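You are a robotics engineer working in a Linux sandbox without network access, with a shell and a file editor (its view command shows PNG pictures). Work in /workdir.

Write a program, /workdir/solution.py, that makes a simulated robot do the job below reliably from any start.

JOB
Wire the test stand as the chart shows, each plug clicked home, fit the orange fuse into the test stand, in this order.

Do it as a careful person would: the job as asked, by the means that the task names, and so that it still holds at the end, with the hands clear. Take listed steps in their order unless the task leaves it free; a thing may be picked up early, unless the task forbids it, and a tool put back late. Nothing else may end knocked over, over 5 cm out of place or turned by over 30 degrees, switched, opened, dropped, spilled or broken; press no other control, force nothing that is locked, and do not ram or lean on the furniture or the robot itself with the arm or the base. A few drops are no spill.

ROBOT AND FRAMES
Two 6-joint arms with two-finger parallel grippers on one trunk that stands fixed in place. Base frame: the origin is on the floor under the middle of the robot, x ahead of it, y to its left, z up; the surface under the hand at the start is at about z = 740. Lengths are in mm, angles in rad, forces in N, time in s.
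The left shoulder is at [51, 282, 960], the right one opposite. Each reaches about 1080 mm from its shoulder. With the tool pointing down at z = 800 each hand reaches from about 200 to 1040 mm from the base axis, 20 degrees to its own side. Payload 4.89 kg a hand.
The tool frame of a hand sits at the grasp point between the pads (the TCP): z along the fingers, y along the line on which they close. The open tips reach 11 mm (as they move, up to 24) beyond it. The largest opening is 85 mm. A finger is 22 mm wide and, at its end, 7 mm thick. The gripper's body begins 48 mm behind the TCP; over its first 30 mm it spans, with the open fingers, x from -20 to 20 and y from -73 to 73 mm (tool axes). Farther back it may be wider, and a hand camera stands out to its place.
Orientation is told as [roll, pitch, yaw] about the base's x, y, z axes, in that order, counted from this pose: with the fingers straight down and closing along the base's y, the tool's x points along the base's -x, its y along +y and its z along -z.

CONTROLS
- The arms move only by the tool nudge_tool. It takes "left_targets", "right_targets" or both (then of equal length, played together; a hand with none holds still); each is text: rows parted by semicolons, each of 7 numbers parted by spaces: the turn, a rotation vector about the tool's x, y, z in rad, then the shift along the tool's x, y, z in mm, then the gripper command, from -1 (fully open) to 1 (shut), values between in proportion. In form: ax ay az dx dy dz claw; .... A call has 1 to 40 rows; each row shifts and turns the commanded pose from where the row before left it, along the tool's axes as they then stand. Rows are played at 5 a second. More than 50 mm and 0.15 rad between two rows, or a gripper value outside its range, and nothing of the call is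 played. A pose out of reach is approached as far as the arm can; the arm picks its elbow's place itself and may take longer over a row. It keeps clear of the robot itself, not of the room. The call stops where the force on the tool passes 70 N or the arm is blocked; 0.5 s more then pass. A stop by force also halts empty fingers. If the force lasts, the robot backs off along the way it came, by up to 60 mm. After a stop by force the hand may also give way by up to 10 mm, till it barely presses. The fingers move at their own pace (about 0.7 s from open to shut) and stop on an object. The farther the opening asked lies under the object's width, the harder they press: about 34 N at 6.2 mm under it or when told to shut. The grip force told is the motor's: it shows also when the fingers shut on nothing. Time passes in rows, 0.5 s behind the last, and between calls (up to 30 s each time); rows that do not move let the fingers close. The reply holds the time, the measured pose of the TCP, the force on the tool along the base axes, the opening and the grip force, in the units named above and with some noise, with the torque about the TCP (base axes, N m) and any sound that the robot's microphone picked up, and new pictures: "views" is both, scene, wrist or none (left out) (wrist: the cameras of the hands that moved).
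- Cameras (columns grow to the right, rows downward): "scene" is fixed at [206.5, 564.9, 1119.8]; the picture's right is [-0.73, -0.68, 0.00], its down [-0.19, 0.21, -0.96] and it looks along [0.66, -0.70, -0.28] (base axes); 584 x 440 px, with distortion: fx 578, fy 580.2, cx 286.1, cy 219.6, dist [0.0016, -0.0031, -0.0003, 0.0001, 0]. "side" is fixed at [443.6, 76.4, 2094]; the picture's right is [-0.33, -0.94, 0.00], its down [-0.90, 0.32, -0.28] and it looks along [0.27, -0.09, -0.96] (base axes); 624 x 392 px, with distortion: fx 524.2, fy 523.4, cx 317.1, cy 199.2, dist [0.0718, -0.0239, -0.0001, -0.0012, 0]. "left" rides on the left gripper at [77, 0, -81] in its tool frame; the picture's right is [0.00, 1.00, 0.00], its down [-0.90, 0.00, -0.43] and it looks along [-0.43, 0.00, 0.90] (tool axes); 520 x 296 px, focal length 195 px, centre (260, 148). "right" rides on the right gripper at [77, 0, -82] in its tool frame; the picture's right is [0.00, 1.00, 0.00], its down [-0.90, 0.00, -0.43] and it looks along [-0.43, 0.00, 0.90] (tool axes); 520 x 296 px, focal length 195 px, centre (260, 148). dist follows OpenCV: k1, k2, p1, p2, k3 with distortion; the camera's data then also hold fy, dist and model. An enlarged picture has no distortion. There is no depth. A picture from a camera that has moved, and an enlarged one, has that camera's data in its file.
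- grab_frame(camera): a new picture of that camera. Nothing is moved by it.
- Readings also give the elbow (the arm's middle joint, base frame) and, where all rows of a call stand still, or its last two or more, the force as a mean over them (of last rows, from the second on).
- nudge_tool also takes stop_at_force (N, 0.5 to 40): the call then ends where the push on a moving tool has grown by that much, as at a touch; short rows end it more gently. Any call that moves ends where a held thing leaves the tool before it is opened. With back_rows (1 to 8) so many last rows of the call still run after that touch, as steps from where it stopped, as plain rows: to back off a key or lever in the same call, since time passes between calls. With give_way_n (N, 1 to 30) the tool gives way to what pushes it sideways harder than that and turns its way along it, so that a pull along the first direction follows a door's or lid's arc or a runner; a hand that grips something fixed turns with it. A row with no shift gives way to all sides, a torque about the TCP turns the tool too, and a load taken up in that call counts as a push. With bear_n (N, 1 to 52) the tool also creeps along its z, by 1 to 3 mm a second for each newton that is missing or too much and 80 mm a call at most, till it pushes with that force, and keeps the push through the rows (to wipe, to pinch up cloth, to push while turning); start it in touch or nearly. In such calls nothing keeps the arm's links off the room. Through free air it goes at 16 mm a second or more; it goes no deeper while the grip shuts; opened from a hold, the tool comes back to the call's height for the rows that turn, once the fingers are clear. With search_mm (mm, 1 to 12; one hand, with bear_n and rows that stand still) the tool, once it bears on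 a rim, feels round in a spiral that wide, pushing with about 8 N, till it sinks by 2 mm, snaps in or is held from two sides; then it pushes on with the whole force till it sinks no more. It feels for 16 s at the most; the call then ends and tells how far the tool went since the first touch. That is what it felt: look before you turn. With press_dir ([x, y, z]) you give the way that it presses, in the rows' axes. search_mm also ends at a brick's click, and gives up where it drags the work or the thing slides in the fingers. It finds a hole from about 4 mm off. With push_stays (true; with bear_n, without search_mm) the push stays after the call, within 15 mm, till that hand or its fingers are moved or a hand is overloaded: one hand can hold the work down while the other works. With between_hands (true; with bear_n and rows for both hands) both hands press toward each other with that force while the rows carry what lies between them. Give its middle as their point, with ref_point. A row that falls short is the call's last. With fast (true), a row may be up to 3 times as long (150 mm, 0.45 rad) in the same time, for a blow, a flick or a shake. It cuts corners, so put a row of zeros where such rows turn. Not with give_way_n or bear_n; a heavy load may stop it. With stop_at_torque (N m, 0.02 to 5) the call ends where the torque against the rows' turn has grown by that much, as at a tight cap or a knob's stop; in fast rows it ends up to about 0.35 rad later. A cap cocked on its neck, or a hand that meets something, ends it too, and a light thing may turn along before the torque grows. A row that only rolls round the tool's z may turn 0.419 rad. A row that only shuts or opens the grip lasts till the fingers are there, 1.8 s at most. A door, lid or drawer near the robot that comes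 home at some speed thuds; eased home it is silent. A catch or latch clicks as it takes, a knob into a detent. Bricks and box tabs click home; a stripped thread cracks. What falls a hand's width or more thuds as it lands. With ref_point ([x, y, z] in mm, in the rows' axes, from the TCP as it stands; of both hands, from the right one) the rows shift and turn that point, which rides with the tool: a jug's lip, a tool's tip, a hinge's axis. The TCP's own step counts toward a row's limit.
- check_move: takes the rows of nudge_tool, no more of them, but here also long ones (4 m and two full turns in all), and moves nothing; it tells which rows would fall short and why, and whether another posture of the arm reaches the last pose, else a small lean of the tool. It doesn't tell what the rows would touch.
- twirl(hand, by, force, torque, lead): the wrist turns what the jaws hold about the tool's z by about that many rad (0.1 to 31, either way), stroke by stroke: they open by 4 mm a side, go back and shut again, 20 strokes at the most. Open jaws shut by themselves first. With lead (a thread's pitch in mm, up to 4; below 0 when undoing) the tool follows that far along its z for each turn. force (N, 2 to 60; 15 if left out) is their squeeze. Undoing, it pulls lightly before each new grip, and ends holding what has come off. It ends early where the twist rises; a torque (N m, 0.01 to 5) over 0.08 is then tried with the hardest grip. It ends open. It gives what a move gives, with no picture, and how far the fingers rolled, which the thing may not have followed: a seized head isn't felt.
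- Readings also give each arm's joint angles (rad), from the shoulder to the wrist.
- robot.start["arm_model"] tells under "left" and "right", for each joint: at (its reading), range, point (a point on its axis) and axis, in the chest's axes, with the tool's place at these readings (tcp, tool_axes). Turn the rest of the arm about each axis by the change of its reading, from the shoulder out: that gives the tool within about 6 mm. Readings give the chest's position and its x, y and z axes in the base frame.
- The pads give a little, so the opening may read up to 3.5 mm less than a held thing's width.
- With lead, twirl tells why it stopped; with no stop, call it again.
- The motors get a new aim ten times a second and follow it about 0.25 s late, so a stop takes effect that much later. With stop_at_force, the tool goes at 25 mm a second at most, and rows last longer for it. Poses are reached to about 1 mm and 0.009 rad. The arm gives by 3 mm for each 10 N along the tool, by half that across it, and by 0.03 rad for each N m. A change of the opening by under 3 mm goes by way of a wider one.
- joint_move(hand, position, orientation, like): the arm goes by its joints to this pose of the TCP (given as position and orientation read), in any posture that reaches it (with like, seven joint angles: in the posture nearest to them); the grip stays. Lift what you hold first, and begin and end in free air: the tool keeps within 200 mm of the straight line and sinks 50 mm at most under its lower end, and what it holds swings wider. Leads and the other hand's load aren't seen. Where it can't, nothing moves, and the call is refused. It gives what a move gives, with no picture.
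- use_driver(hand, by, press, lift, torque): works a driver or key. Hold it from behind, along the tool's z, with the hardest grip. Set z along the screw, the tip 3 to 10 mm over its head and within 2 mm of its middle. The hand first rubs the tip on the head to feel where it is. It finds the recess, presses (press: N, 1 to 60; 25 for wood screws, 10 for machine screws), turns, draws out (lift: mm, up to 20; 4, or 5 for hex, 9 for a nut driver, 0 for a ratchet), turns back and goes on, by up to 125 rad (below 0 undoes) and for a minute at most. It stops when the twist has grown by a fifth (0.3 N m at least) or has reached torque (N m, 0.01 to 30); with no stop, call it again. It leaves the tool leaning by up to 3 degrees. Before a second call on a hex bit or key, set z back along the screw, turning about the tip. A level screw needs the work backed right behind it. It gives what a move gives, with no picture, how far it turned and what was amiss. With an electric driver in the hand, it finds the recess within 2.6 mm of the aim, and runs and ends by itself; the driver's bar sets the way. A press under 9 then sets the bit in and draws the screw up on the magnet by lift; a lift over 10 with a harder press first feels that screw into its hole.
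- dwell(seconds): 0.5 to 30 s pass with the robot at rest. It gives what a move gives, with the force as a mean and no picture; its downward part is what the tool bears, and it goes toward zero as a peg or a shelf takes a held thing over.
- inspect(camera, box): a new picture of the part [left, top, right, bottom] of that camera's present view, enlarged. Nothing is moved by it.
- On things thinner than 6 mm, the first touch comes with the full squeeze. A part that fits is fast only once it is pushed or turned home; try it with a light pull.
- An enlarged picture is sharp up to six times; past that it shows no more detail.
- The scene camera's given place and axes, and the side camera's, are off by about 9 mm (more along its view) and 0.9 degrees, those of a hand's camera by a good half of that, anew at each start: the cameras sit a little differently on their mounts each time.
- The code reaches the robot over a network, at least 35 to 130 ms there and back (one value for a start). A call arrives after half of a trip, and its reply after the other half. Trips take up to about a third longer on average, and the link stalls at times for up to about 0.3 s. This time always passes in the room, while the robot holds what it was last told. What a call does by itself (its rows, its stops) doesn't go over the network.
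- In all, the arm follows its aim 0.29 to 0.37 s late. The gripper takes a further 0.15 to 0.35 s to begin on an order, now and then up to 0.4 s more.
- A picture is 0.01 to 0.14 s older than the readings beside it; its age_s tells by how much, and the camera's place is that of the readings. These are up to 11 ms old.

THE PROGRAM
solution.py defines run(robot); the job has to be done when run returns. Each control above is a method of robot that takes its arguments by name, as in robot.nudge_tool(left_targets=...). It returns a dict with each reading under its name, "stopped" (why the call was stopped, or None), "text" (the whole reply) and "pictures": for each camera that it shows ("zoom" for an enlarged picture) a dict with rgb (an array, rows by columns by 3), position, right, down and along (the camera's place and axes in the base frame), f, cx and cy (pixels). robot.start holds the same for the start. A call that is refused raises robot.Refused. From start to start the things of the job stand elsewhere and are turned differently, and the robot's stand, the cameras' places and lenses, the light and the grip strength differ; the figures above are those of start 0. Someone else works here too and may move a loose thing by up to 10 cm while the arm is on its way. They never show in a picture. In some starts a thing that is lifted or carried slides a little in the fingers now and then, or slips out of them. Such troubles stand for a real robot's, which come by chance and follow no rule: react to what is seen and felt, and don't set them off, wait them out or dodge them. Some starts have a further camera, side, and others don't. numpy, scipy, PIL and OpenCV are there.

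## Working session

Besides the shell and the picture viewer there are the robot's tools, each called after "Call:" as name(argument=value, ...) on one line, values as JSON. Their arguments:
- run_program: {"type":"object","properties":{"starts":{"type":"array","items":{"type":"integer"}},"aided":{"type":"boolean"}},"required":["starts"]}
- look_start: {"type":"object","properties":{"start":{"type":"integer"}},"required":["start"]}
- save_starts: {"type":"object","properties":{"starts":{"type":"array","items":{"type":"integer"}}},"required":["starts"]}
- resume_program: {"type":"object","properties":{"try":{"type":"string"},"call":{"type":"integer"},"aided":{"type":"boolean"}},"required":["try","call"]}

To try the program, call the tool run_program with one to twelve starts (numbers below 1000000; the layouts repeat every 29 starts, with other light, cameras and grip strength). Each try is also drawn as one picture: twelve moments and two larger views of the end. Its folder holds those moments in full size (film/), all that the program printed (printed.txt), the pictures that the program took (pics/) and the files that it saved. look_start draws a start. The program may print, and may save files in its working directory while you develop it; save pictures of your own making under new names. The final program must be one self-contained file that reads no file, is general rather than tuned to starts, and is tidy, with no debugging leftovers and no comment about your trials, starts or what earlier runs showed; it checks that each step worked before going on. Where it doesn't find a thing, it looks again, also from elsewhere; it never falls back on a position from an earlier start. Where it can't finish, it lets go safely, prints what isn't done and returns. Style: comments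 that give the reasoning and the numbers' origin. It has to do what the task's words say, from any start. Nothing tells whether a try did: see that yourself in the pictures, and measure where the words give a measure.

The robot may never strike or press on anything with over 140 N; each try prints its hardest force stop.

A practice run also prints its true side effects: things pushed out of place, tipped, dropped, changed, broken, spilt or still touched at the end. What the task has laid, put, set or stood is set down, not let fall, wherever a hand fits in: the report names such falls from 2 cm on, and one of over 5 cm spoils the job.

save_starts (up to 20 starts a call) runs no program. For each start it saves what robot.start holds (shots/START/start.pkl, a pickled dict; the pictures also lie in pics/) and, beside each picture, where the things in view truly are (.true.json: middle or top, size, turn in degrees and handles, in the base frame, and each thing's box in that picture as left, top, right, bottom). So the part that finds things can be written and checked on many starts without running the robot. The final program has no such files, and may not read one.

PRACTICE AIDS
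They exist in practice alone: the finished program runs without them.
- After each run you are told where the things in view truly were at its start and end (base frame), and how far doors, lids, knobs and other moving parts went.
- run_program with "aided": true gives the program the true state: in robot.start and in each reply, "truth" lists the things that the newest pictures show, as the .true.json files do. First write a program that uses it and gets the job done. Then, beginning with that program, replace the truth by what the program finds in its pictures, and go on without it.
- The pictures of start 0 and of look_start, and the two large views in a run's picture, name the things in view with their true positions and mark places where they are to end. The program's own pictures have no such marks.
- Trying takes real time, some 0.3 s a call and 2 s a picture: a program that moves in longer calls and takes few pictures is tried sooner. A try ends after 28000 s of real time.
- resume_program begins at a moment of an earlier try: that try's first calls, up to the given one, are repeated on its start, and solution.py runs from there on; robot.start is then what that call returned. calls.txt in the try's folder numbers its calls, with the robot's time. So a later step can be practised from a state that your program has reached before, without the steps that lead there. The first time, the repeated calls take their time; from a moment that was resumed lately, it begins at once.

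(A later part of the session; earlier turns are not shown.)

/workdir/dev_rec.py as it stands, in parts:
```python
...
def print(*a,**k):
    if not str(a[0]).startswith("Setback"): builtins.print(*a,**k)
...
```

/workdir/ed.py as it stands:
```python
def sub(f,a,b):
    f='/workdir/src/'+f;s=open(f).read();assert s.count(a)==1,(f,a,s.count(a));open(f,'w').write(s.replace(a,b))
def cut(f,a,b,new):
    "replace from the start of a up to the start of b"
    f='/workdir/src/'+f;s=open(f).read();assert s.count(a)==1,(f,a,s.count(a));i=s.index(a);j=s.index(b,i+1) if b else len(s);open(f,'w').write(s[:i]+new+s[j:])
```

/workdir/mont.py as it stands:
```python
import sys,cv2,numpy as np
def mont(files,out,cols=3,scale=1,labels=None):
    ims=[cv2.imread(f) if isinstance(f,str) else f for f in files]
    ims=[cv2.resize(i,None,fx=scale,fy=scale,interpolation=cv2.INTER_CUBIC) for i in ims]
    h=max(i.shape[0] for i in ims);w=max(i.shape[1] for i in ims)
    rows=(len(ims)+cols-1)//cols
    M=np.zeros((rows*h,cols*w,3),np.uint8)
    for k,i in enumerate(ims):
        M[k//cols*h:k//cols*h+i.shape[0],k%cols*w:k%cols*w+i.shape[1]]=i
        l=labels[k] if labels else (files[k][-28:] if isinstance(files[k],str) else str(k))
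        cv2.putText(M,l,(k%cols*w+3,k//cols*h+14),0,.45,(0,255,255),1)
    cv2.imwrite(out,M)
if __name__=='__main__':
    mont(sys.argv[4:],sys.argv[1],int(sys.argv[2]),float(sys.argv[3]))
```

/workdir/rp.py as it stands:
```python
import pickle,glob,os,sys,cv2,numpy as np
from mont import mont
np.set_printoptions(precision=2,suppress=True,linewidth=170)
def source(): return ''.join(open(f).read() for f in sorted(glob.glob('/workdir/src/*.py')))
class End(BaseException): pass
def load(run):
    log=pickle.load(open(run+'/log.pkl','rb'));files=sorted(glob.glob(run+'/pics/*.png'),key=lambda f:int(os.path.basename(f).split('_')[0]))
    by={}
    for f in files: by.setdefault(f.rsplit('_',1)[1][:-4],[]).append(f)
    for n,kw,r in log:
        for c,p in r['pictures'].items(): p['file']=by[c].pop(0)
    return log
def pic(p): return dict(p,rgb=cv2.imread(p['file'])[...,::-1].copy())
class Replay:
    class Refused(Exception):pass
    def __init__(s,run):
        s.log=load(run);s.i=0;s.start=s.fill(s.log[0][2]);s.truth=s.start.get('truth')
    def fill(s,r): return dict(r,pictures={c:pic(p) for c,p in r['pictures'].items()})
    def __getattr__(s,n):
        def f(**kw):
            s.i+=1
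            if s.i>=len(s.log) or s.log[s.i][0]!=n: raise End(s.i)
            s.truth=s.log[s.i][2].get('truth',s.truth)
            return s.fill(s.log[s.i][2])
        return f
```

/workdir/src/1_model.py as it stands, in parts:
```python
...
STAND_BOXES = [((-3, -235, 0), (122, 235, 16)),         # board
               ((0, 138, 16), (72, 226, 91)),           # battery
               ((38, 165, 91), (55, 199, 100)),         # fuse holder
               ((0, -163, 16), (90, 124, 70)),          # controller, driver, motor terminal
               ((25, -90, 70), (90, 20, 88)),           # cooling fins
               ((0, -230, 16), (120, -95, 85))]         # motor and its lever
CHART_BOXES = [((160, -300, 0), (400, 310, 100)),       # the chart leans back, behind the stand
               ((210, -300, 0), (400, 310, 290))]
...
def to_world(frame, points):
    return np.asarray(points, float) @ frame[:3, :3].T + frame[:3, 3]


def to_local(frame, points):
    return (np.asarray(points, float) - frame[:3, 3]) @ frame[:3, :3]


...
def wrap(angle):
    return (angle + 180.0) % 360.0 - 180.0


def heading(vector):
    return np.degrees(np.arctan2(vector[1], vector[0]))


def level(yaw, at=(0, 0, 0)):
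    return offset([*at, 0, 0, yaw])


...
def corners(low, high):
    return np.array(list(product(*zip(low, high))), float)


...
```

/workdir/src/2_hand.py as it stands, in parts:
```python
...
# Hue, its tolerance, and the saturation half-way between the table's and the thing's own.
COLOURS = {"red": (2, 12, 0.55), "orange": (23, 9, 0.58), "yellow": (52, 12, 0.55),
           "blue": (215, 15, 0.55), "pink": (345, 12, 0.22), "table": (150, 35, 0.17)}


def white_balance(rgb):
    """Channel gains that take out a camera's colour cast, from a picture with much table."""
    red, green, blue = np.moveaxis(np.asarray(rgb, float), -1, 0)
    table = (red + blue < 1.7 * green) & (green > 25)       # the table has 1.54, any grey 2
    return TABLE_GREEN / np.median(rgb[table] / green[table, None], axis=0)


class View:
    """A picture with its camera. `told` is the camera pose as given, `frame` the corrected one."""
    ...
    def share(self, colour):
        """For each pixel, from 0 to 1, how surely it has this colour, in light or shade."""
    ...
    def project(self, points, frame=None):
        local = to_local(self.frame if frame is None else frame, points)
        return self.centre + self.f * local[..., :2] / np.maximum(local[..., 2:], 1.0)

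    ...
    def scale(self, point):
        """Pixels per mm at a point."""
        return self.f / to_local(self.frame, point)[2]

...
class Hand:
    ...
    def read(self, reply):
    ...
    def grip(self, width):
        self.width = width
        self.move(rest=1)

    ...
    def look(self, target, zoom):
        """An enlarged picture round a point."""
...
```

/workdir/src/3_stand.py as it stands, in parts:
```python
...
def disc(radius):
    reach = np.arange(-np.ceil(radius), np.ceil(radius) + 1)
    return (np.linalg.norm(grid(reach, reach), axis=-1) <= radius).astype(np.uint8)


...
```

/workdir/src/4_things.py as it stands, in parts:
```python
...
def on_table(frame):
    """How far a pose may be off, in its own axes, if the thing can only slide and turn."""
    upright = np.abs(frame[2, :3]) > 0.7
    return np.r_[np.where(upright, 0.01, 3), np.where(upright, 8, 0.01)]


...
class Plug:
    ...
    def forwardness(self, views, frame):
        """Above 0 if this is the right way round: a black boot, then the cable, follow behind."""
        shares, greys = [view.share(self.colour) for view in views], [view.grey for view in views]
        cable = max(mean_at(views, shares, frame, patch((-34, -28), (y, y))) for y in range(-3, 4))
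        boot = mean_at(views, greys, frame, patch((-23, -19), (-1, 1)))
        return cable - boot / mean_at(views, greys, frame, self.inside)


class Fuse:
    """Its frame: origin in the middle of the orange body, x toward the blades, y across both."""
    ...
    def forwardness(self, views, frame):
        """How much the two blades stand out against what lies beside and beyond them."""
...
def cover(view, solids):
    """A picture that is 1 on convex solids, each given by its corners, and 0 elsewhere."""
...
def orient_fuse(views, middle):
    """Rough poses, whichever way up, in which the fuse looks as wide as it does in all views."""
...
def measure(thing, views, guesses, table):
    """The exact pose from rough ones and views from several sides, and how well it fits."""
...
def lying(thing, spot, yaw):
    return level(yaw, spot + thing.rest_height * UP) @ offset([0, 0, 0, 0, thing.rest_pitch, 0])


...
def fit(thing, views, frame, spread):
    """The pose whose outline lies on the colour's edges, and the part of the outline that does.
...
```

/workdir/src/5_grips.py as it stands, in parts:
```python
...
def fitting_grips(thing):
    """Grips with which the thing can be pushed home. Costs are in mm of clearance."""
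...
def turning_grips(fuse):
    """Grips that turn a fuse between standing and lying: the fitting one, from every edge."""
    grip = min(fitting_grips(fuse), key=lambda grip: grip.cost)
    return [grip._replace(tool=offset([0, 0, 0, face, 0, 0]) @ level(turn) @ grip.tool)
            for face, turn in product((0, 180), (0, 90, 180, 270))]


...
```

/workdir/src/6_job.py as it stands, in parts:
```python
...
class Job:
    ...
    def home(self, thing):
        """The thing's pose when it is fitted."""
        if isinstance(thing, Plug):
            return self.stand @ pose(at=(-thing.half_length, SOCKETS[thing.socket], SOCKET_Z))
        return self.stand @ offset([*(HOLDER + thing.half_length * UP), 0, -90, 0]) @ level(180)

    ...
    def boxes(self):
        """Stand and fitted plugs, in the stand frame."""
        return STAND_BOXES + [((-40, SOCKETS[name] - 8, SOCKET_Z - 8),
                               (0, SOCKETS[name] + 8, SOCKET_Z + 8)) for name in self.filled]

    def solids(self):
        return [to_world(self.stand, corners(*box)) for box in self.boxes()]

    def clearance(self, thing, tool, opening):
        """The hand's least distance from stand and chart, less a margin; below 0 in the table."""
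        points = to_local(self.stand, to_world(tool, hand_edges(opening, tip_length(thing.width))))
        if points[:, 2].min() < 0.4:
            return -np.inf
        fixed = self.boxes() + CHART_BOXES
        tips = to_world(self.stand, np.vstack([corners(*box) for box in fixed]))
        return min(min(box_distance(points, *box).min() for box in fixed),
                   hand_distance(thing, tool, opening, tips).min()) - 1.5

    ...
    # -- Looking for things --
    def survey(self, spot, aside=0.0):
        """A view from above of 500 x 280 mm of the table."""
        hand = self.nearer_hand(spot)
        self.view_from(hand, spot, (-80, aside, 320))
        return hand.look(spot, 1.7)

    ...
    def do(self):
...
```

View /workdir/v/m.png

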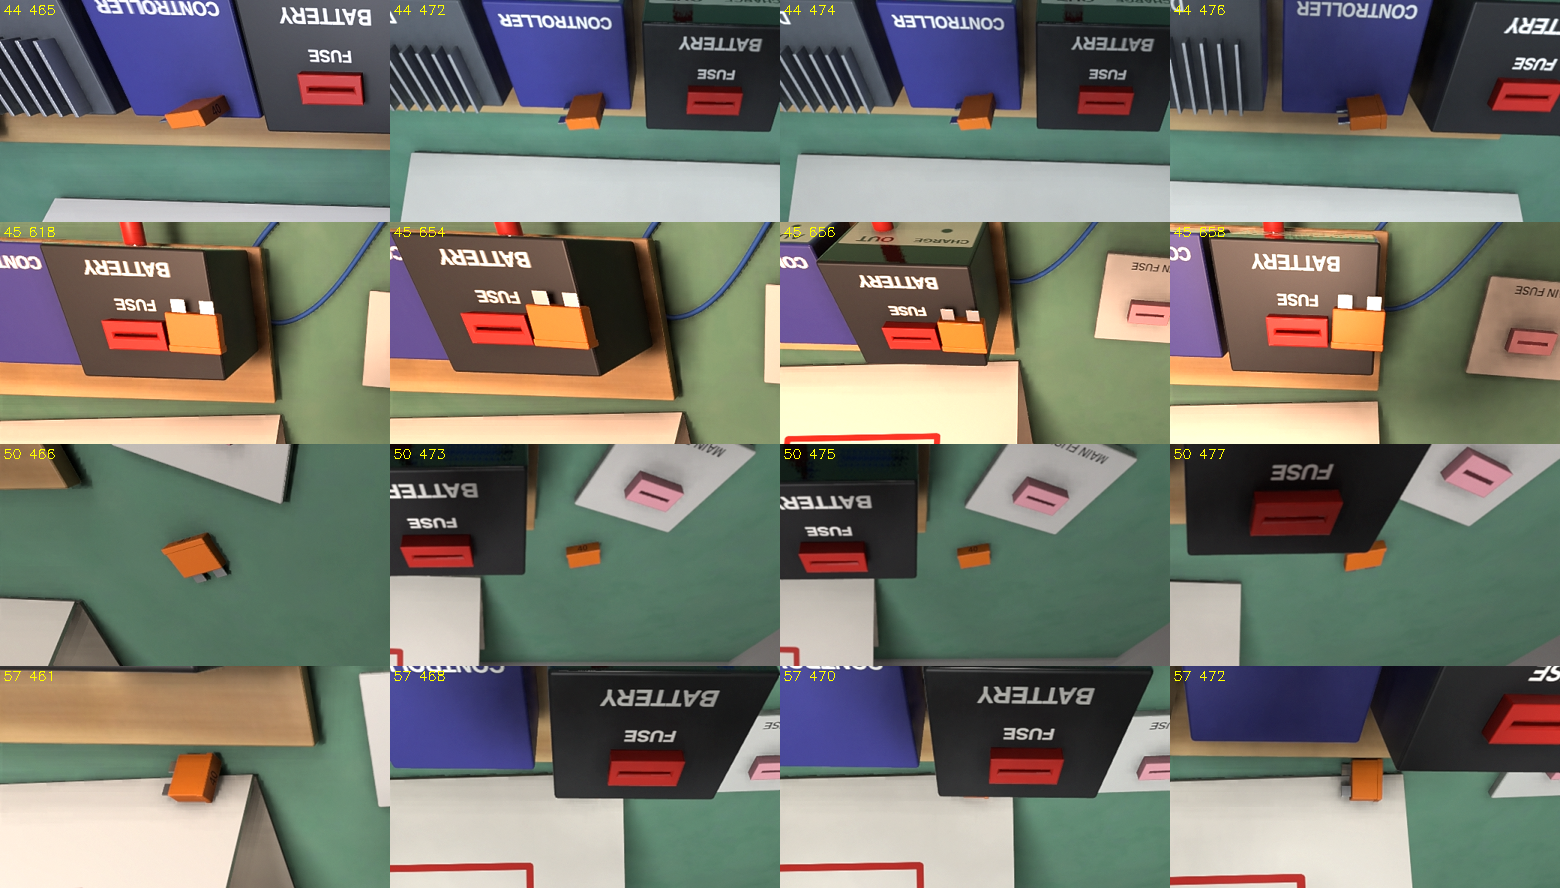

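```bash
cd /workdir && cat snap.py; cat > t22.py <<'EOF'
# replay a run offline, and log every locate_fuse call with the truth
from rp import *
run=sys.argv[1];src=sys.argv[2]
exec(''.join(open(f).read() for f in sorted(glob.glob(src+'/*.py'))))
debug=lambda *a:None
Job.tell=lambda *a:0;Job.error=lambda *a:0
if len(sys.argv)>3: exec(open('drop.txt').read())
R=Replay(run);CALLS=[]
_l=locate_fuse
def locate_fuse(views,stand,middle,reach):
    r=_l(views,stand,middle,reach);t=[t['centre'] for t in R.truth or [] if t['name']=='orange fuse']
    CALLS.append((R.i,views,stand,middle,reach,t))
    print(R.i,len(views),None if r is None else to_local(stand,r).round(),[to_local(stand,x).round() for x in t]);return r
try: Job(R).do()
except End: pass
pickle.dump([(i,[v.__dict__ for v in vs],*rest) for i,vs,*rest in CALLS],open('v/fuse_'+os.path.basename(run)+'.pkl','wb'))
EOF
(python3 t22.py runs/026_start36 old/src_026 | grep -v Setback > v/a.txt &  python3 t22.py runs/026_start40 old/src_026 | grep -v Setback > v/b.txt & python3 t22.py runs/027_start45 src d | grep -v Setback > v/c.txt; wait); cat v/a.txt; echo; cat v/b.txt; echo; head -40 v/c.txt
```

```text
# snap.py SRC RUN : replay a run offline with that source, to get the job's state at each step
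from rp import *
src=''.join(open(f).read() for f in sorted(glob.glob(f'/workdir/{sys.argv[1]}/*.py')))+open('/workdir/dev_rec.py').read()
run_=os.path.abspath(sys.argv[2]);R=Replay(run_);os.makedirs('/tmp/sn',exist_ok=True);os.chdir('/tmp/sn')
g={};exec(src,g);g['debug']=lambda *a:None
stop=int(sys.argv[3]) if len(sys.argv)>3 else 9999
rec=g['Recorder'](R);R.log=R.log[:stop]
try: g['_run'](rec)
except End as e: print('end',e)
pickle.dump(g['SNAPS'],open(run_+'/snaps.pkl','wb'));print(sys.argv[2],[(s[0],s[1][:4],*s[2]) for s in g['SNAPS']])

Traceback (most recent call last):
  File "/workdir/t22.py", line 8, in <module>
    R=Replay(run);CALLS=[]
  File "/workdir/rp.py", line 17, in __init__
    s.log=load(run);s.i=0;s.start=s.fill(s.log[0][2]);s.truth=s.start.get('truth')
          ~~~~^^^^^
  File "/workdir/rp.py", line 7, in load
    log=pickle.load(open(run+'/log.pkl','rb'));files=sorted(glob.glob(run+'/pics/*.png'),key=lambda f:int(os.path.basename(f).split('_')[0]))
                         ~~~^~~~~~~~~~~
TypeError: unsupported operand type(s) for +: 'function' and 'str'
Traceback (most recent call last):
  File "/workdir/t22.py", line 8, in <module>
    R=Replay(run);CALLS=[]
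  File "/workdir/rp.py", line 17, in __init__
    s.log=load(run);s.i=0;s.start=s.fill(s.log[0][2]);s.truth=s.start.get('truth')
          ~~~~^^^^^
  File "/workdir/rp.py", line 7, in load
    log=pickle.load(open(run+'/log.pkl','rb'));files=sorted(glob.glob(run+'/pics/*.png'),key=lambda f:int(os.path.basename(f).split('_')[0]))
                         ~~~^~~~~~~~~~~
TypeError: unsupported operand type(s) for +: 'function' and 'str'
Traceback (most recent call last):
  File "/workdir/t22.py", line 8, in <module>
    R=Replay(run);CALLS=[]
  File "/workdir/rp.py", line 17, in __init__
    s.log=load(run);s.i=0;s.start=s.fill(s.log[0][2]);s.truth=s.start.get('truth')
          ~~~~^^^^^
  File "/workdir/rp.py", line 7, in load
    log=pickle.load(open(run+'/log.pkl','rb'));files=sorted(glob.glob(run+'/pics/*.png'),key=lambda f:int(os.path.basename(f).split('_')[0]))
                         ~~~^~~~~~~~~~~
TypeError: unsupported operand type(s) for +: 'function' and 'str'
```

```bash
cd /workdir && sed -i 's/^run=sys/RUN=sys/; s/Replay(run)/Replay(RUN)/; s/basename(run)/basename(RUN)/' t22.py; (python3 t22.py runs/026_start36 old/src_026 | grep -v Setback > v/a.txt &  python3 t22.py runs/026_start40 old/src_026 | grep -v Setback > v/b.txt & python3 t22.py runs/027_start45 src d | grep -v Setback > v/c.txt; wait); cat v/a.txt | sed 's/array//'; echo; cat v/b.txt| sed 's/array//'; echo; head -32 v/c.txt| sed 's/array//'
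```

```text
32 2 None [([ 87., 277.,  13.])]
37 2 None [([ 87., 277.,  13.])]
41 2 None []
46 2 [ 85. 277.  13.] [([ 87., 277.,  13.])]
52 3 [ 86. 277.  12.] [([ 87., 277.,  13.])]
260 2 [ 85. 278.  12.] [([ 87., 277.,  13.])]
266 3 [ 87. 277.  11.] [([ 87., 277.,  13.])]
274 3 [ 86. 277.  12.] [([ 87., 277.,  13.])]
288 2 [-125.  497.    4.] [([-137.,  493.,    5.])]
294 3 None [([-137.,  493.,    5.])]
298 2 None [([-137.,  493.,    5.])]
302 2 [-131.  496.    3.] [([-137.,  493.,    5.])]
308 3 [-129.  493.    5.] [([-137.,  493.,    5.])]
316 3 [-127.  496.    2.] [([-137.,  494.,    5.])]

32 2 [-104.  471.    3.] [([-108.,  470.,    5.])]
38 3 [-103.  469.    7.] [([-108.,  470.,    5.])]
250 2 [-104.  469.    4.] [([-108.,  470.,    5.])]
256 3 [-104.  469.    7.] [([-108.,  470.,    5.])]
264 3 [-104.  469.    7.] [([-108.,  470.,    5.])]
278 2 [-176.  495.    5.] [([-179.,  493.,    5.])]
284 3 None [([-179.,  493.,    5.])]
288 2 [-175.  495.    4.] [([-179.,  493.,    5.])]
294 3 [-177.  493.    8.] [([-179.,  493.,    5.])]
302 3 [-177.  493.    7.] [([-179.,  493.,    5.])]

32 2 [-118.  401.    4.] [([-125.,  402.,    4.])]
38 3 None [([-125.,  402.,    4.])]
42 2 None [([-125.,  402.,    4.])]
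46 2 [-118.  401.    4.] [([-125.,  402.,    4.])]
52 3 [-114.  401.    4.] [([-125.,  402.,    4.])]
60 3 [-114.  400.    3.] [([-125.,  402.,    4.])]
126 2 [-127.  497.    4.] [([-133.,  496.,    4.])]
132 3 [-122.  499.    2.] [([-133.,  496.,    4.])]
140 3 None [([-136.,  495.,    4.])]
144 2 [-130.  496.    4.] [([-136.,  495.,    4.])]
150 3 [-130.  493.    8.] [([-136.,  495.,    4.])]
158 3 [-130.  494.    8.] [([-136.,  496.,    4.])]
170 2 [ 82. 461.   2.] [([ 79., 455.,   4.])]
176 3 [ 79. 459.   6.] [([ 79., 455.,   4.])]
184 3 [ 79. 459.   7.] [([ 79., 455.,   4.])]
190 2 [ 79. 460.   8.] [([ 79., 455.,   4.])]
196 3 [ 79. 459.   7.] [([ 79., 455.,   4.])]
204 3 [ 79. 459.   7.] [([ 79., 455.,   4.])]
218 2 [-128.  496.    4.] [([-126.,  496.,    4.])]
224 3 [-129.  495.    4.] [([-126.,  496.,    4.])]
232 3 [-129.  495.    6.] [([-126.,  496.,    4.])]
246 2 [-125.  419.    6.] [([-129.,  422.,    4.])]
252 3 None [([-129.,  422.,    4.])]
256 2 [-121.  422.    5.] [([-129.,  422.,    4.])]
262 3 [-122.  423.    4.] [([-129.,  422.,    4.])]
270 3 [-123.  421.    5.] [([-129.,  422.,    4.])]
282 2 [  3. 275.   5.] [([ -5., 275.,   4.])]
288 3 [  0. 278.   9.] [([ -5., 275.,   4.])]
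296 3 [ -0. 276.   8.] [([ -5., 275.,   4.])]
310 2 [-130.  498.    4.] [([-136.,  497.,    4.])]
316 3 None [([-136.,  497.,    4.])]
320 2 [-130.  498.    4.] [([-136.,  497.,    4.])]
```

```bash
cd /workdir && cat > t23.py <<'EOF'
from rp import *
exec(source())
ims=[];lab=[]
for f,ids in (('026_start36',(294,298)),('026_start40',(284,)),('027_start45',(38,140))):
    for i,vs,stand,middle,reach,t in pickle.load(open(f'v/fuse_{f}.pkl','rb')):
        if i not in ids: continue
        views=[]
        for d in vs: v=View.__new__(View);v.__dict__=d;views.append(v)
        for v in (views+views)[:3]:
            c=v.project(np.array(t[0])).astype(int);r=int(30*v.scale(np.array(t[0])))
            def crop(a): return cv2.resize(cv2.getRectSubPix(a.astype(np.float32),(2*r,2*r),(float(c[0]),float(c[1]))),(140,140))
            sh=v.share('orange');ims.append(np.hstack([np.clip(crop(v.rgb)[...,::-1],0,255),np.dstack([crop(sh)*255]*3)]).astype(np.uint8));lab.append(f'{f[-2:]} {i}')
            p=v.rgb[c[1]-3:c[1]+4,c[0]-3:c[0]+4].reshape(-1,3);m=np.median(p,0);print(f,i,m.round(),cv2.cvtColor(m[None,None],cv2.COLOR_RGB2HSV).ravel())
mont(ims,'v/m.png',3,1,lab)
EOF
python3 t23.py
```

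```text
026_start36 294 [241. 167. 112.] [ 25.38   0.53 241.39]
026_start36 294 [241. 142.  64.] [ 26.46   0.74 241.39]
026_start36 294 [233. 138.  77.] [ 23.42   0.67 232.87]
026_start36 298 [239. 143.  80.] [ 23.65   0.67 239.49]
026_start36 298 [241. 170. 109.] [ 27.75   0.55 241.39]
026_start36 298 [239. 143.  80.] [ 23.65   0.67 239.49]
026_start40 284 [209. 132.  91.] [ 20.91   0.57 209.18]
026_start40 284 [189. 103.  45.] [ 24.02   0.76 189.35]
026_start40 284 [143.  74.  28.] [ 23.9    0.8  142.76]
027_start45 38 [199. 139.  94.] [ 25.92   0.53 198.65]
027_start45 38 [176.  98.  41.] [ 25.2    0.76 176.06]
027_start45 38 [129.  68.  24.] [ 25.17   0.82 129.32]
027_start45 140 [199. 133.  91.] [ 23.32   0.54 198.65]
027_start45 140 [175.  96.  40.] [ 24.9    0.77 174.5 ]
027_start45 140 [141.  75.  26.] [ 25.54   0.82 141.  ]
```

View /workdir/v/m.png

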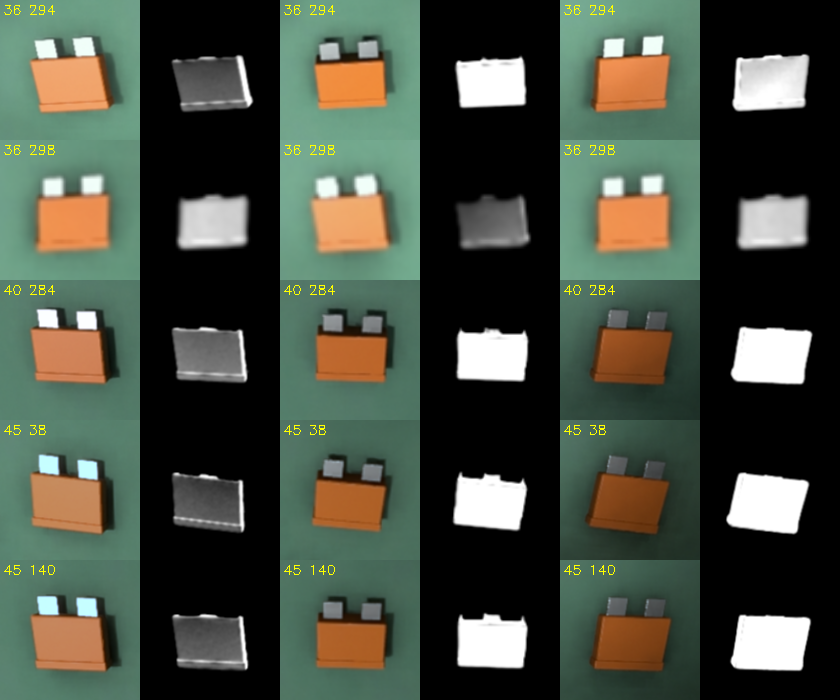

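```bash
cd /workdir && grep -n "\.look(" src/*.py && python3 - <<'EOF'
from ed import *
import re
f='1_model.py'
EOF
grep -n "def share" -B12 -A12 src/2_hand.py | head -50
```

```text
src/6_job.py:99:                view = hand.look(middle + (0, along, 0), 2.5)
src/6_job.py:119:            views.append(hand.look(target, 2.2))
src/6_job.py:145:            view = hand.look(target, 1.8)
src/6_job.py:237:        return hand.look(spot, 1.7)
src/6_job.py:275:            views.append(hand.look(middle, 2.4))
src/6_job.py:321:        seen, quality = fit(thing, [hand.look(frame[:3, 3], 3.5)], frame, on_table(frame))
src/6_job.py:598:        view = hand.look(home[:3, 3], 3.5)
18-class View:
19-    """A picture with its camera. `told` is the camera pose as given, `frame` the corrected one."""
20-
21-    def __init__(self, picture, fix=np.eye(4), gains=1.0):
22-        axes = Rotation.from_matrix(np.array([picture[k] for k in ("right", "down", "along")]).T)
23-        self.told = pose(axes.as_matrix(), picture["position"])
24-        self.frame = self.told @ fix
25-        self.f = picture["f"]
26-        self.centre = np.array([picture["cx"], picture["cy"]]) - 0.5    # pixel middles are whole
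27-        self.rgb = (picture["rgb"] * gains).astype(np.float32)
28-        self.grey = self.rgb.mean(-1)
29-
30:    def share(self, colour):
31-        """For each pixel, from 0 to 1, how surely it has this colour, in light or shade."""
32-        smooth = cv2.GaussianBlur(self.rgb, (0, 0), 0.8)
33-        hue, saturation, value = cv2.split(cv2.cvtColor(smooth, cv2.COLOR_RGB2HSV))
34-        saturation *= value / (value + 3)           # near black, colour is only grain
35-        middle, tolerance, least = COLOURS[colour]
36-        return (np.clip(0.5 + (tolerance - np.abs(wrap(hue - middle))) / 6, 0, 1)
37-                * np.clip(0.5 + 2.5 * (saturation / least - 1), 0, 1))
38-
39-    def project(self, points, frame=None):
40-        local = to_local(self.frame if frame is None else frame, points)
41-        return self.centre + self.f * local[..., :2] / np.maximum(local[..., 2:], 1.0)
42-
```

```bash
cd /workdir && cp -r src old/src_027 && python3 - <<'EOF'
from ed import *
sub('2_hand.py','"orange": (23, 9, 0.58)','"orange": (23, 9, 0.4)')
sub('2_hand.py','''           "blue": (215, 15, 0.55), "pink": (345, 12, 0.22), "table": (150, 35, 0.17)}
''','''           "blue": (215, 15, 0.55), "pink": (345, 12, 0.22), "table": (150, 35, 0.17)}
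WOOD = 0.58                  # the stand's board has the fuse's hue, but less saturation than this
''')
sub('2_hand.py','''        self.grey = self.rgb.mean(-1)

''','''        self.grey = self.rgb.mean(-1)
        self.board = 0.0                        # 1 where the stand's board is, once that is known

''')
sub('2_hand.py','''        middle, tolerance, least = COLOURS[colour]
''','''        middle, tolerance, least = COLOURS[colour]
        if colour == "orange":                      # glare makes the fuse as pale as the board
            least = np.maximum(least, WOOD * self.board)
''')
f='6_job.py'
sub(f,'''    def survey(self, spot, aside=0.0):''','''    def look(self, hand, target, zoom):
        view = hand.look(target, zoom)
        board, battery = (cover(view, [solid]) for solid in self.solids()[:2])
        view.board = cv2.dilate(board, disc(5 * view.scale(target))) * (1 - battery)
        return view

    def survey(self, spot, aside=0.0):''')
sub(f,'return hand.look(spot, 1.7)','return self.look(hand, spot, 1.7)')
sub(f,'views.append(hand.look(middle, 2.4))','views.append(self.look(hand, middle, 2.4))')
sub(f,'[hand.look(frame[:3, 3], 3.5)]','[self.look(hand, frame[:3, 3], 3.5)]')
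sub(f,'view = hand.look(home[:3, 3], 3.5)','view = self.look(hand, home[:3, 3], 3.5)')
sub(f,'''        fixed = self.boxes() + CHART_BOXES
''','''        # The chart is taken to stand as near as it ever does, unless that has led nowhere.
        leeway = (min(60, 20 * self.setbacks), 0, 0)
        fixed = self.boxes() + [np.add(box, leeway) for box in CHART_BOXES]
''')
sub('5_grips.py','''    grip = min(fitting_grips(fuse), key=lambda grip: grip.cost)
''','')
sub('5_grips.py','''            for face, turn in product((0, 180), (0, 90, 180, 270))]''','''            for grip, face, turn in product(fitting_grips(fuse), (0, 180), (0, 90, 180, 270))]''')
sub('5_grips.py','the fitting one, from every edge','the fitting ones, from every edge')
EOF
cat > t24.py <<'EOF'
from rp import *
def env(d):
    g={};exec(''.join(open(f).read() for f in sorted(glob.glob(d+'/*.py'))),g);return g
O,N=env('old/src_027'),env('src')
for i,vs,stand,middle,reach,t in pickle.load(open(f'v/fuse_{sys.argv[1]}.pkl','rb')):
    out=f'{i} {len(vs)} '
    for g in O,N:
        views=[]
        for d in vs:
            v=g['View'].__new__(g['View']);v.__dict__=dict(d);views.append(v)
            b,ba=(g['cover'](v,[g['to_world'](stand,g['corners'](*x))]) for x in g['STAND_BOXES'][:2])
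            v.board=cv2.dilate(b,g['disc'](5*v.scale(middle)))*(1-ba)
        r=g['locate_fuse'](views,stand,middle,reach)
        if r is None: out+=' None |';continue
        if len(vs)==3:
            f,q=g['measure'](g['Fuse'](),views,g['orient_fuse'](views,r),stand[2,3])
            out+=f" {(g['to_world'](f,(3.5,0,0))-t[0]).round(1) if t else f[:3,3].round()} {q:.2f} |"
        else: out+=f" {(r-t[0]).round() if t else r.round()} |"
    if len(vs)==3 or out.count('None')==1: print(out)
EOF
(python3 t24.py 026_start36 > v/a.txt & python3 t24.py 026_start40 > v/b.txt & python3 t24.py 027_start45 > v/c.txt; wait); cat v/a.txt v/b.txt; head -36 v/c.txt
```

```text
52 3  [ 1.7 -0.8 -0.1] 0.83 | [ 1.8 -0.6 -0.1] 0.92 |
266 3  [ 1.5 -0.7  0.5] 0.82 | [ 1.8 -0.4 -0. ] 0.90 |
274 3  [ 1.8 -0.9 -0.2] 0.84 | [ 1.9 -0.7 -0.2] 0.93 |
294 3  None | [ 1.8  0.  -0.2] 0.87 |
298 2  None | [ 6.  0. -1.] |
308 3  [ 1.8  0.  -0.2] 0.77 | [ 1.9 -0.1 -0.2] 0.88 |
316 3  [ 1.8 -0.1 -0.2] 0.72 | [ 2.  -0.2 -0.2] 0.87 |
38 3  [-0.9  0.   2. ] 0.85 | [-0.9  0.1  1.9] 0.85 |
256 3  [-0.3  0.3 -0.4] 0.73 | [-0.5  0.   1.8] 0.85 |
264 3  [-0.4  0.2 -0.4] 0.72 | [-0.7 -0.   1.7] 0.83 |
284 3  None | [-1.2  0.3 -0.4] 0.76 |
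294 3  [-1.4  0.4 -0.4] 0.76 | [-1.3  0.3 -0.4] 0.73 |
302 3  [-1.3  0.4 -0.4] 0.81 | [-1.2  0.3 -0.4] 0.77 |
38 3  None | [ 1.7 -0.5  0.4] 0.78 |
42 2  None | [ 6. -1. -0.] |
52 3  [ 1.7 -0.4  0.4] 0.72 | [ 1.8 -0.4  0.4] 0.80 |
60 3  [ 1.7 -0.2  0.4] 0.76 | [ 1.8 -0.2  0.4] 0.81 |
132 3  [1.6 0.3 0.4] 0.66 | [1.7 0.3 0.4] 0.81 |
140 3  None | [1.6 0.3 0.4] 0.81 |
150 3  [1.6 0.3 0.4] 0.77 | [1.7 0.2 0.4] 0.86 |
158 3  [1.5 0.5 0.4] 0.76 | [1.6 0.4 0.4] 0.82 |
176 3  [-0.7  7.   4.2] 0.80 | [1.3 0.4 2.1] 0.81 |
184 3  [-1.   7.1  5.1] 0.80 | [-0.9  6.9  5.3] 0.81 |
196 3  [-0.5  7.2  0.4] 0.71 | [-0.4  7.   0.4] 0.70 |
204 3  [-0.8  7.1  4.7] 0.82 | [-0.6  7.2  0.4] 0.71 |
224 3  [ 0.9 -0.3  0.4] 0.88 | [ 1.1 -0.5  0.4] 0.87 |
232 3  [ 1.1 -0.4  0.4] 0.82 | [ 1.3 -0.5  0.4] 0.87 |
252 3  None | [ 1.  -0.4  0.4] 0.70 |
262 3  [ 1.3 -0.4  0.4] 0.77 | [ 1.3 -0.4  0.4] 0.84 |
270 3  [ 1.2 -0.3  0.4] 0.83 | [ 1.3 -0.3  0.4] 0.92 |
288 3  [ 0.9 -0.2  2.3] 0.78 | [ 1.4 -0.2  0.4] 0.71 |
296 3  [ 0.7 -0.1  3. ] 0.72 | [ 0.8 -0.1  3.4] 0.76 |
316 3  None | [1.8 0.  0.4] 0.80 |
326 3  [1.6 0.2 0.4] 0.75 | [1.1 0.  2.8] 0.80 |
334 3  [1.6 0.4 0.4] 0.75 | [1.2 0.2 3. ] 0.82 |
346 2  None | [ 21.   1. -29.] |
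378 3  None | None |
382 2  None | [ 23.  -0. -36.] |
414 3  None | [ 1.5 -0.5  1.1] 0.76 |
424 3  [ 1.5 -0.4  0.8] 0.83 | [ 1.6 -0.4  0.7] 0.79 |
432 3  None | [ 1.7 -0.8  0.8] 0.77 |
436 2  None | [ 22.   0. -35.] |
468 3  None | None |
504 3  None | None |
514 3  None | None |
518 2  None | [ 23.  -1. -38.] |
550 3  None | [ 1.6 -0.7  0.8] 0.81 |
560 3  [ 1.5 -0.6  0.9] 0.73 | [ 1.7 -0.7  0.7] 0.74 |
568 3  None | [ 1.6 -0.7  1.1] 0.76 |
```

```bash
cd /workdir && cat > t25.py <<'EOF'
from rp import *
exec(source())
ims=[];lab=[]
for f,ids in (('027_start45',(184,204,326,334,378)),('026_start40',(256,))):
    for i,vs,stand,middle,reach,t in pickle.load(open(f'v/fuse_{f}.pkl','rb')):
        if i not in ids: continue
        views=[]
        for d in vs:
            v=View.__new__(View);v.__dict__=d;views.append(v)
            b,ba=(cover(v,[to_world(stand,corners(*x))]) for x in STAND_BOXES[:2])
            v.board=cv2.dilate(b,disc(5*v.scale(middle)))*(1-ba)
        r=locate_fuse(views,stand,middle,reach);fr=None
        if r is not None:
            g=orient_fuse(views,r);fr,q=measure(Fuse(),views,g,stand[2,3])
            flat=lying(Fuse(),(*fr[:2,3],stand[2,3]),heading(fr[:3,0]));flat,fq=fit(Fuse(),views,flat,on_table(flat))
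            print(i,(fr[2,3]-stand[2,3]).round(1),Rotation.from_matrix(fr[:3,:3]).as_euler('ZYX',True),round(q,2),round(fq,2),'fw',[(round(Fuse().forwardness([v],fr),2),round(Fuse().forwardness([v],fr@level(180)),2)) for v in views])
        for v in views:
            c=v.project(np.array(t[0])).astype(int);r=int(30*v.scale(np.array(t[0])))
            def crop(a): return cv2.resize(cv2.getRectSubPix(a.astype(np.float32),(2*r,2*r),(float(c[0]),float(c[1]))),(170,170))
            sh=np.ascontiguousarray(np.dstack([crop(v.share('orange'))*255]*3).astype(np.uint8))
            if fr is not None:
                p=(v.project(to_world(fr,Fuse.shape))-c+r)*170/(2*r);cv2.polylines(sh,[cv2.convexHull((p*16).astype(np.int32))],True,(0,0,255),1,cv2.LINE_AA,4)
            ims.append(np.hstack([np.clip(crop(v.rgb)[...,::-1]*1.2,0,255).astype(np.uint8),sh]));lab.append(f'{f[-2:]} {i}')
mont(ims,'v/m.png',3,1,lab)
EOF
python3 t25.py | sed 's/np.float..//g'
```

```text
184 8.2 [107.71 -21.88  -1.28] 0.81 0.54 fw [((1.58), (1.2)), ((2.56), (0.76)), ((0.37), (2.16))]
204 4.8 [106.73   1.6    0.01] 0.71 0.71 fw [((2.48), (1.44)), ((2.13), (0.79)), ((0.38), (2.4))]
326 7.4 [-178.83    4.45  -15.49] 0.8 0.82 fw [((1.62), (0.2)), ((2.24), (0.12)), ((1.56), (0.23))]
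334 7.5 [-178.9     4.66  -16.13] 0.82 0.82 fw [((1.58), (0.19)), ((2.3), (0.1)), ((1.51), (0.22))]
256 6.4 [158.37  -8.28  -1.64] 0.85 0.68 fw [((3.6), (0.15)), ((2.14), (0.56)), ((0.92), (0.21))]
```

View /workdir/v/m.png

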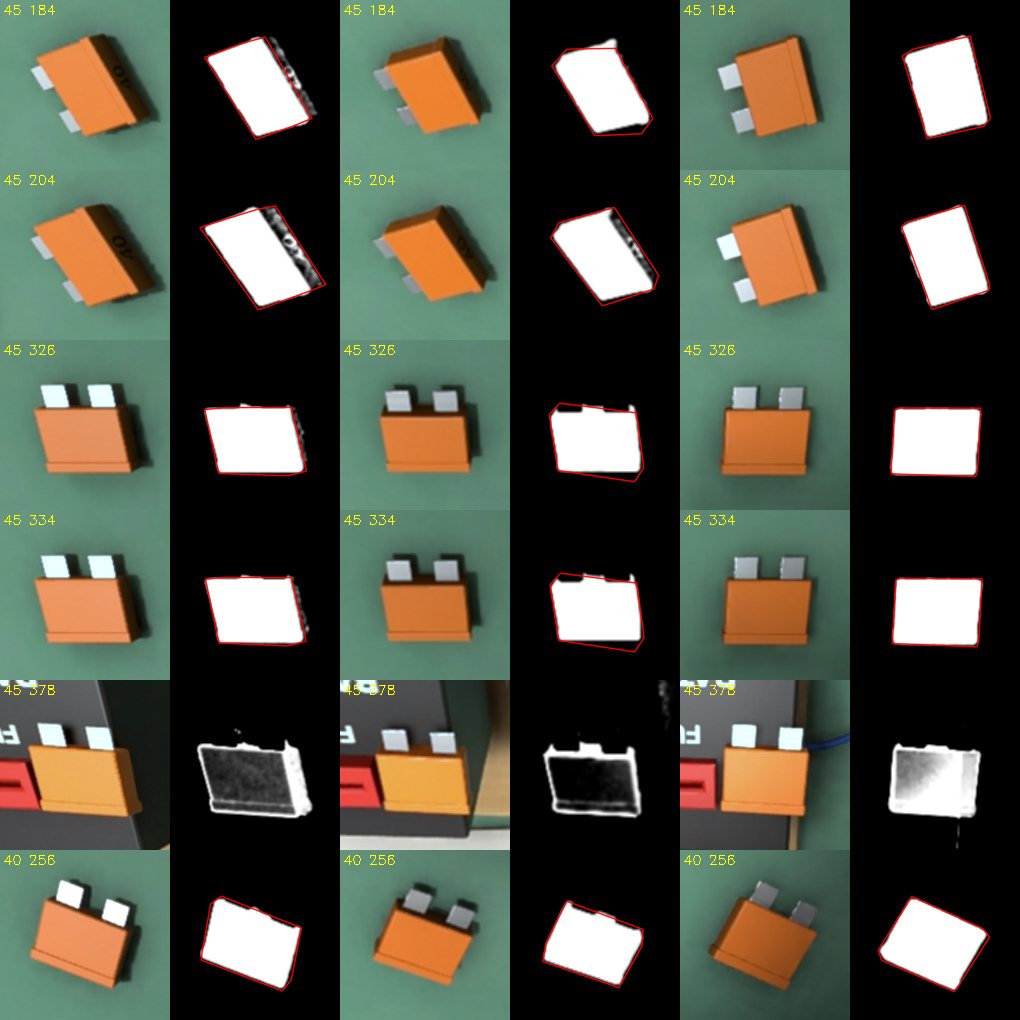

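```bash
cd /workdir && cat > fd.py <<'EOF'
# dataset of fuse examinations
from rp import *
exec(source())
D=[];Y=[]
for RUN in sorted(glob.glob('runs/02[4-7]_start*')):
    log=load(RUN);S=pickle.load(open(RUN+'/snaps.pkl','rb'))
    tri=[];truth=None
    for i,(n,kw,r) in enumerate(log):
        if n!='inspect':continue
        p=list(r['pictures'].values())[0]
        if not 2.3<p['f']/195<2.5: tri=[];continue
        s=[s for s in S if s[0]<=i]
        if not s: continue
        s=s[-1];h=s[3]['_hands'][kw['camera']]
        tri.append((p,h['fix'],h['gains']))
        if len(tri)==3:
            t=[t for t in r.get('truth',[]) if t['name']=='orange fuse']
            if t and s[1]!='plug_in': D.append((RUN[5:],i,tri,s[3]['stand'],t[0]))
            t=[t for t in r.get('truth',[]) if t['name']=='yellow patch plug' and t['centre'][2]<748]
            if t and s[2]==('yellow',):
                for p,fix,g in tri:
                    v=View(pic(p),fix,g)
                    for x in t:
                        c=v.project(np.array(x['centre'])).round().astype(int)
                        if 12<c[0]<v.rgb.shape[1]-12 and 12<c[1]<v.rgb.shape[0]-12:
                            hs=cv2.cvtColor(cv2.GaussianBlur(v.rgb,(0,0),.8)[c[1]-12:c[1]+12,c[0]-12:c[0]+12],cv2.COLOR_RGB2HSV).reshape(-1,3);hs=hs[hs[:,1]>.6]
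                            if len(hs)>30: Y.append(np.percentile(hs[:,0],[5,50]))
            tri=[]
pickle.dump(D,open('v/fd.pkl','wb'));print(len(D),len(Y),np.percentile(Y,[0,5,50,100],axis=0).T)
EOF
python3 fd.py; cat > fe.py <<'EOF'
from rp import *
from multiprocessing import Pool
cv2.setNumThreads(1)
exec(''.join(open(f).read() for f in sorted(glob.glob(sys.argv[1]+'/*.py'))))
def one(d):
    name,i,tri,stand,t=d;c=np.array(t['centre']);views=[View(pic(p),fix,g) for p,fix,g in tri]
    for v in views:
        b,ba=(cover(v,[to_world(stand,corners(*x))]) for x in STAND_BOXES[:2])
        v.board=cv2.dilate(b,disc(5*v.scale(c)))*(1-ba)
    r=locate_fuse(views,stand,c,(55,55))
    if r is None: return name,i,None,to_local(stand,c).round()
    f,q=measure(Fuse(),views,orient_fuse(views,r),stand[2,3])
    return name,i,(to_world(f,(3.5,0,0))-c,q,np.degrees(np.arccos(abs(f[2,2])))),to_local(stand,c).round()
R=Pool(os.cpu_count()).map(one,pickle.load(open('v/fd.pkl','rb')))
bad=0
for name,i,r,at in R:
    if r is None or np.linalg.norm(r[0][:2])>4 or abs(r[0][2])>1.8 or r[1]<.55 or (at[2]<5.5 and r[2]>3):
        bad+=1
        if len(sys.argv)>2: print(name,i,at,r and (r[0].round(1),round(float(r[1]),2),round(float(r[2]))))
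print(len(R),'bad',bad,'none',sum(r[2] is None for r in R),'q',np.mean([r[2][1] for r in R if r[2]]).round(3))
EOF
nproc; time python3 fe.py old/src_027; python3 fe.py src
```

```text
292 192 [[45.96 46.47 47.9  50.87]
 [47.45 47.82 49.36 52.89]]
2
292 bad 73 none 26 q 0.796
292 bad 72 none 12 q 0.797
real	4m6.407s
user	7m27.800s
sys	0m24.907s
```

```bash
cd /workdir && python3 - <<'EOF'
from ed import *
f='2_hand.py'
cut(f,'COLOURS = {','def white_balance','''# Orange has a wide band: shade and glare both turn it toward yellow, which begins at 46.
COLOURS = {"red": (2, 12, 0.55), "orange": (27, 13, 0.4), "yellow": (52, 12, 0.55),
           "blue": (215, 15, 0.55), "pink": (345, 12, 0.22), "table": (150, 35, 0.17)}
ORANGE_ON_WOOD = (23, 9, 0.58)      # stricter, since the stand's board has nearly that hue


''')
cut(f,'        middle, tolerance, least = COLOURS[colour]','    def project','''
        def likeness(middle, tolerance, least):
            return (np.clip(0.5 + (tolerance - np.abs(wrap(hue - middle))) / 6, 0, 1)
                    * np.clip(0.5 + 2.5 * (saturation / least - 1), 0, 1))

        if colour == "orange":
            return np.where(self.board, likeness(*ORANGE_ON_WOOD), likeness(*COLOURS[colour]))
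        return likeness(*COLOURS[colour])

''')
EOF
python3 fe.py src v | sed 's/array//; s/  */ /g' | awk '{k=$1" "$3" "$4" "$5; if(k!=p) print; p=k}' | cut -c1-90
```

```text
025_start47 46 [-155. 312. 5.] (([-1.5, 0.4, 0.4]), 0.88, 7)
026_start42 46 [-143. 353. 5.] (([-0.2, -0.8, 1. ]), 0.92, 3)
027_start44 38 [-42. 364. 5.] (([0.1, 1. , 0.6]), 0.97, 4)
027_start44 164 [66. 90. 85.] (([-0.9, 0.1, 1.9]), 0.85, 90)
027_start45 176 [ 79. 455. 4.] (([-0.5, 7.4, 0.4]), 0.75, 2)
027_start46 264 [ 99. 261. 5.] (([-5.1, -4. , -0.3]), 0.77, 2)
027_start48 175 [40. 95. 74.] (([-1.6, 0.3, 2.2]), 0.8, 18)
027_start50 38 [-190. 287. 5.] (([-0.8, 1.2, 0.8]), 0.9, 5)
027_start50 217 [171. 284. 5.] (([-8.1, -2.8, 1.3]), 0.86, 3)
027_start57 197 [ 45. 188. 114.] (([-2.3, 3.8, 7.5]), 0.68, 81)
027_start57 223 [143. 157. 15.] (([-1.9, 6.7, -0.4]), 0.8, 55)
292 bad 61 none 7 q 0.814
```

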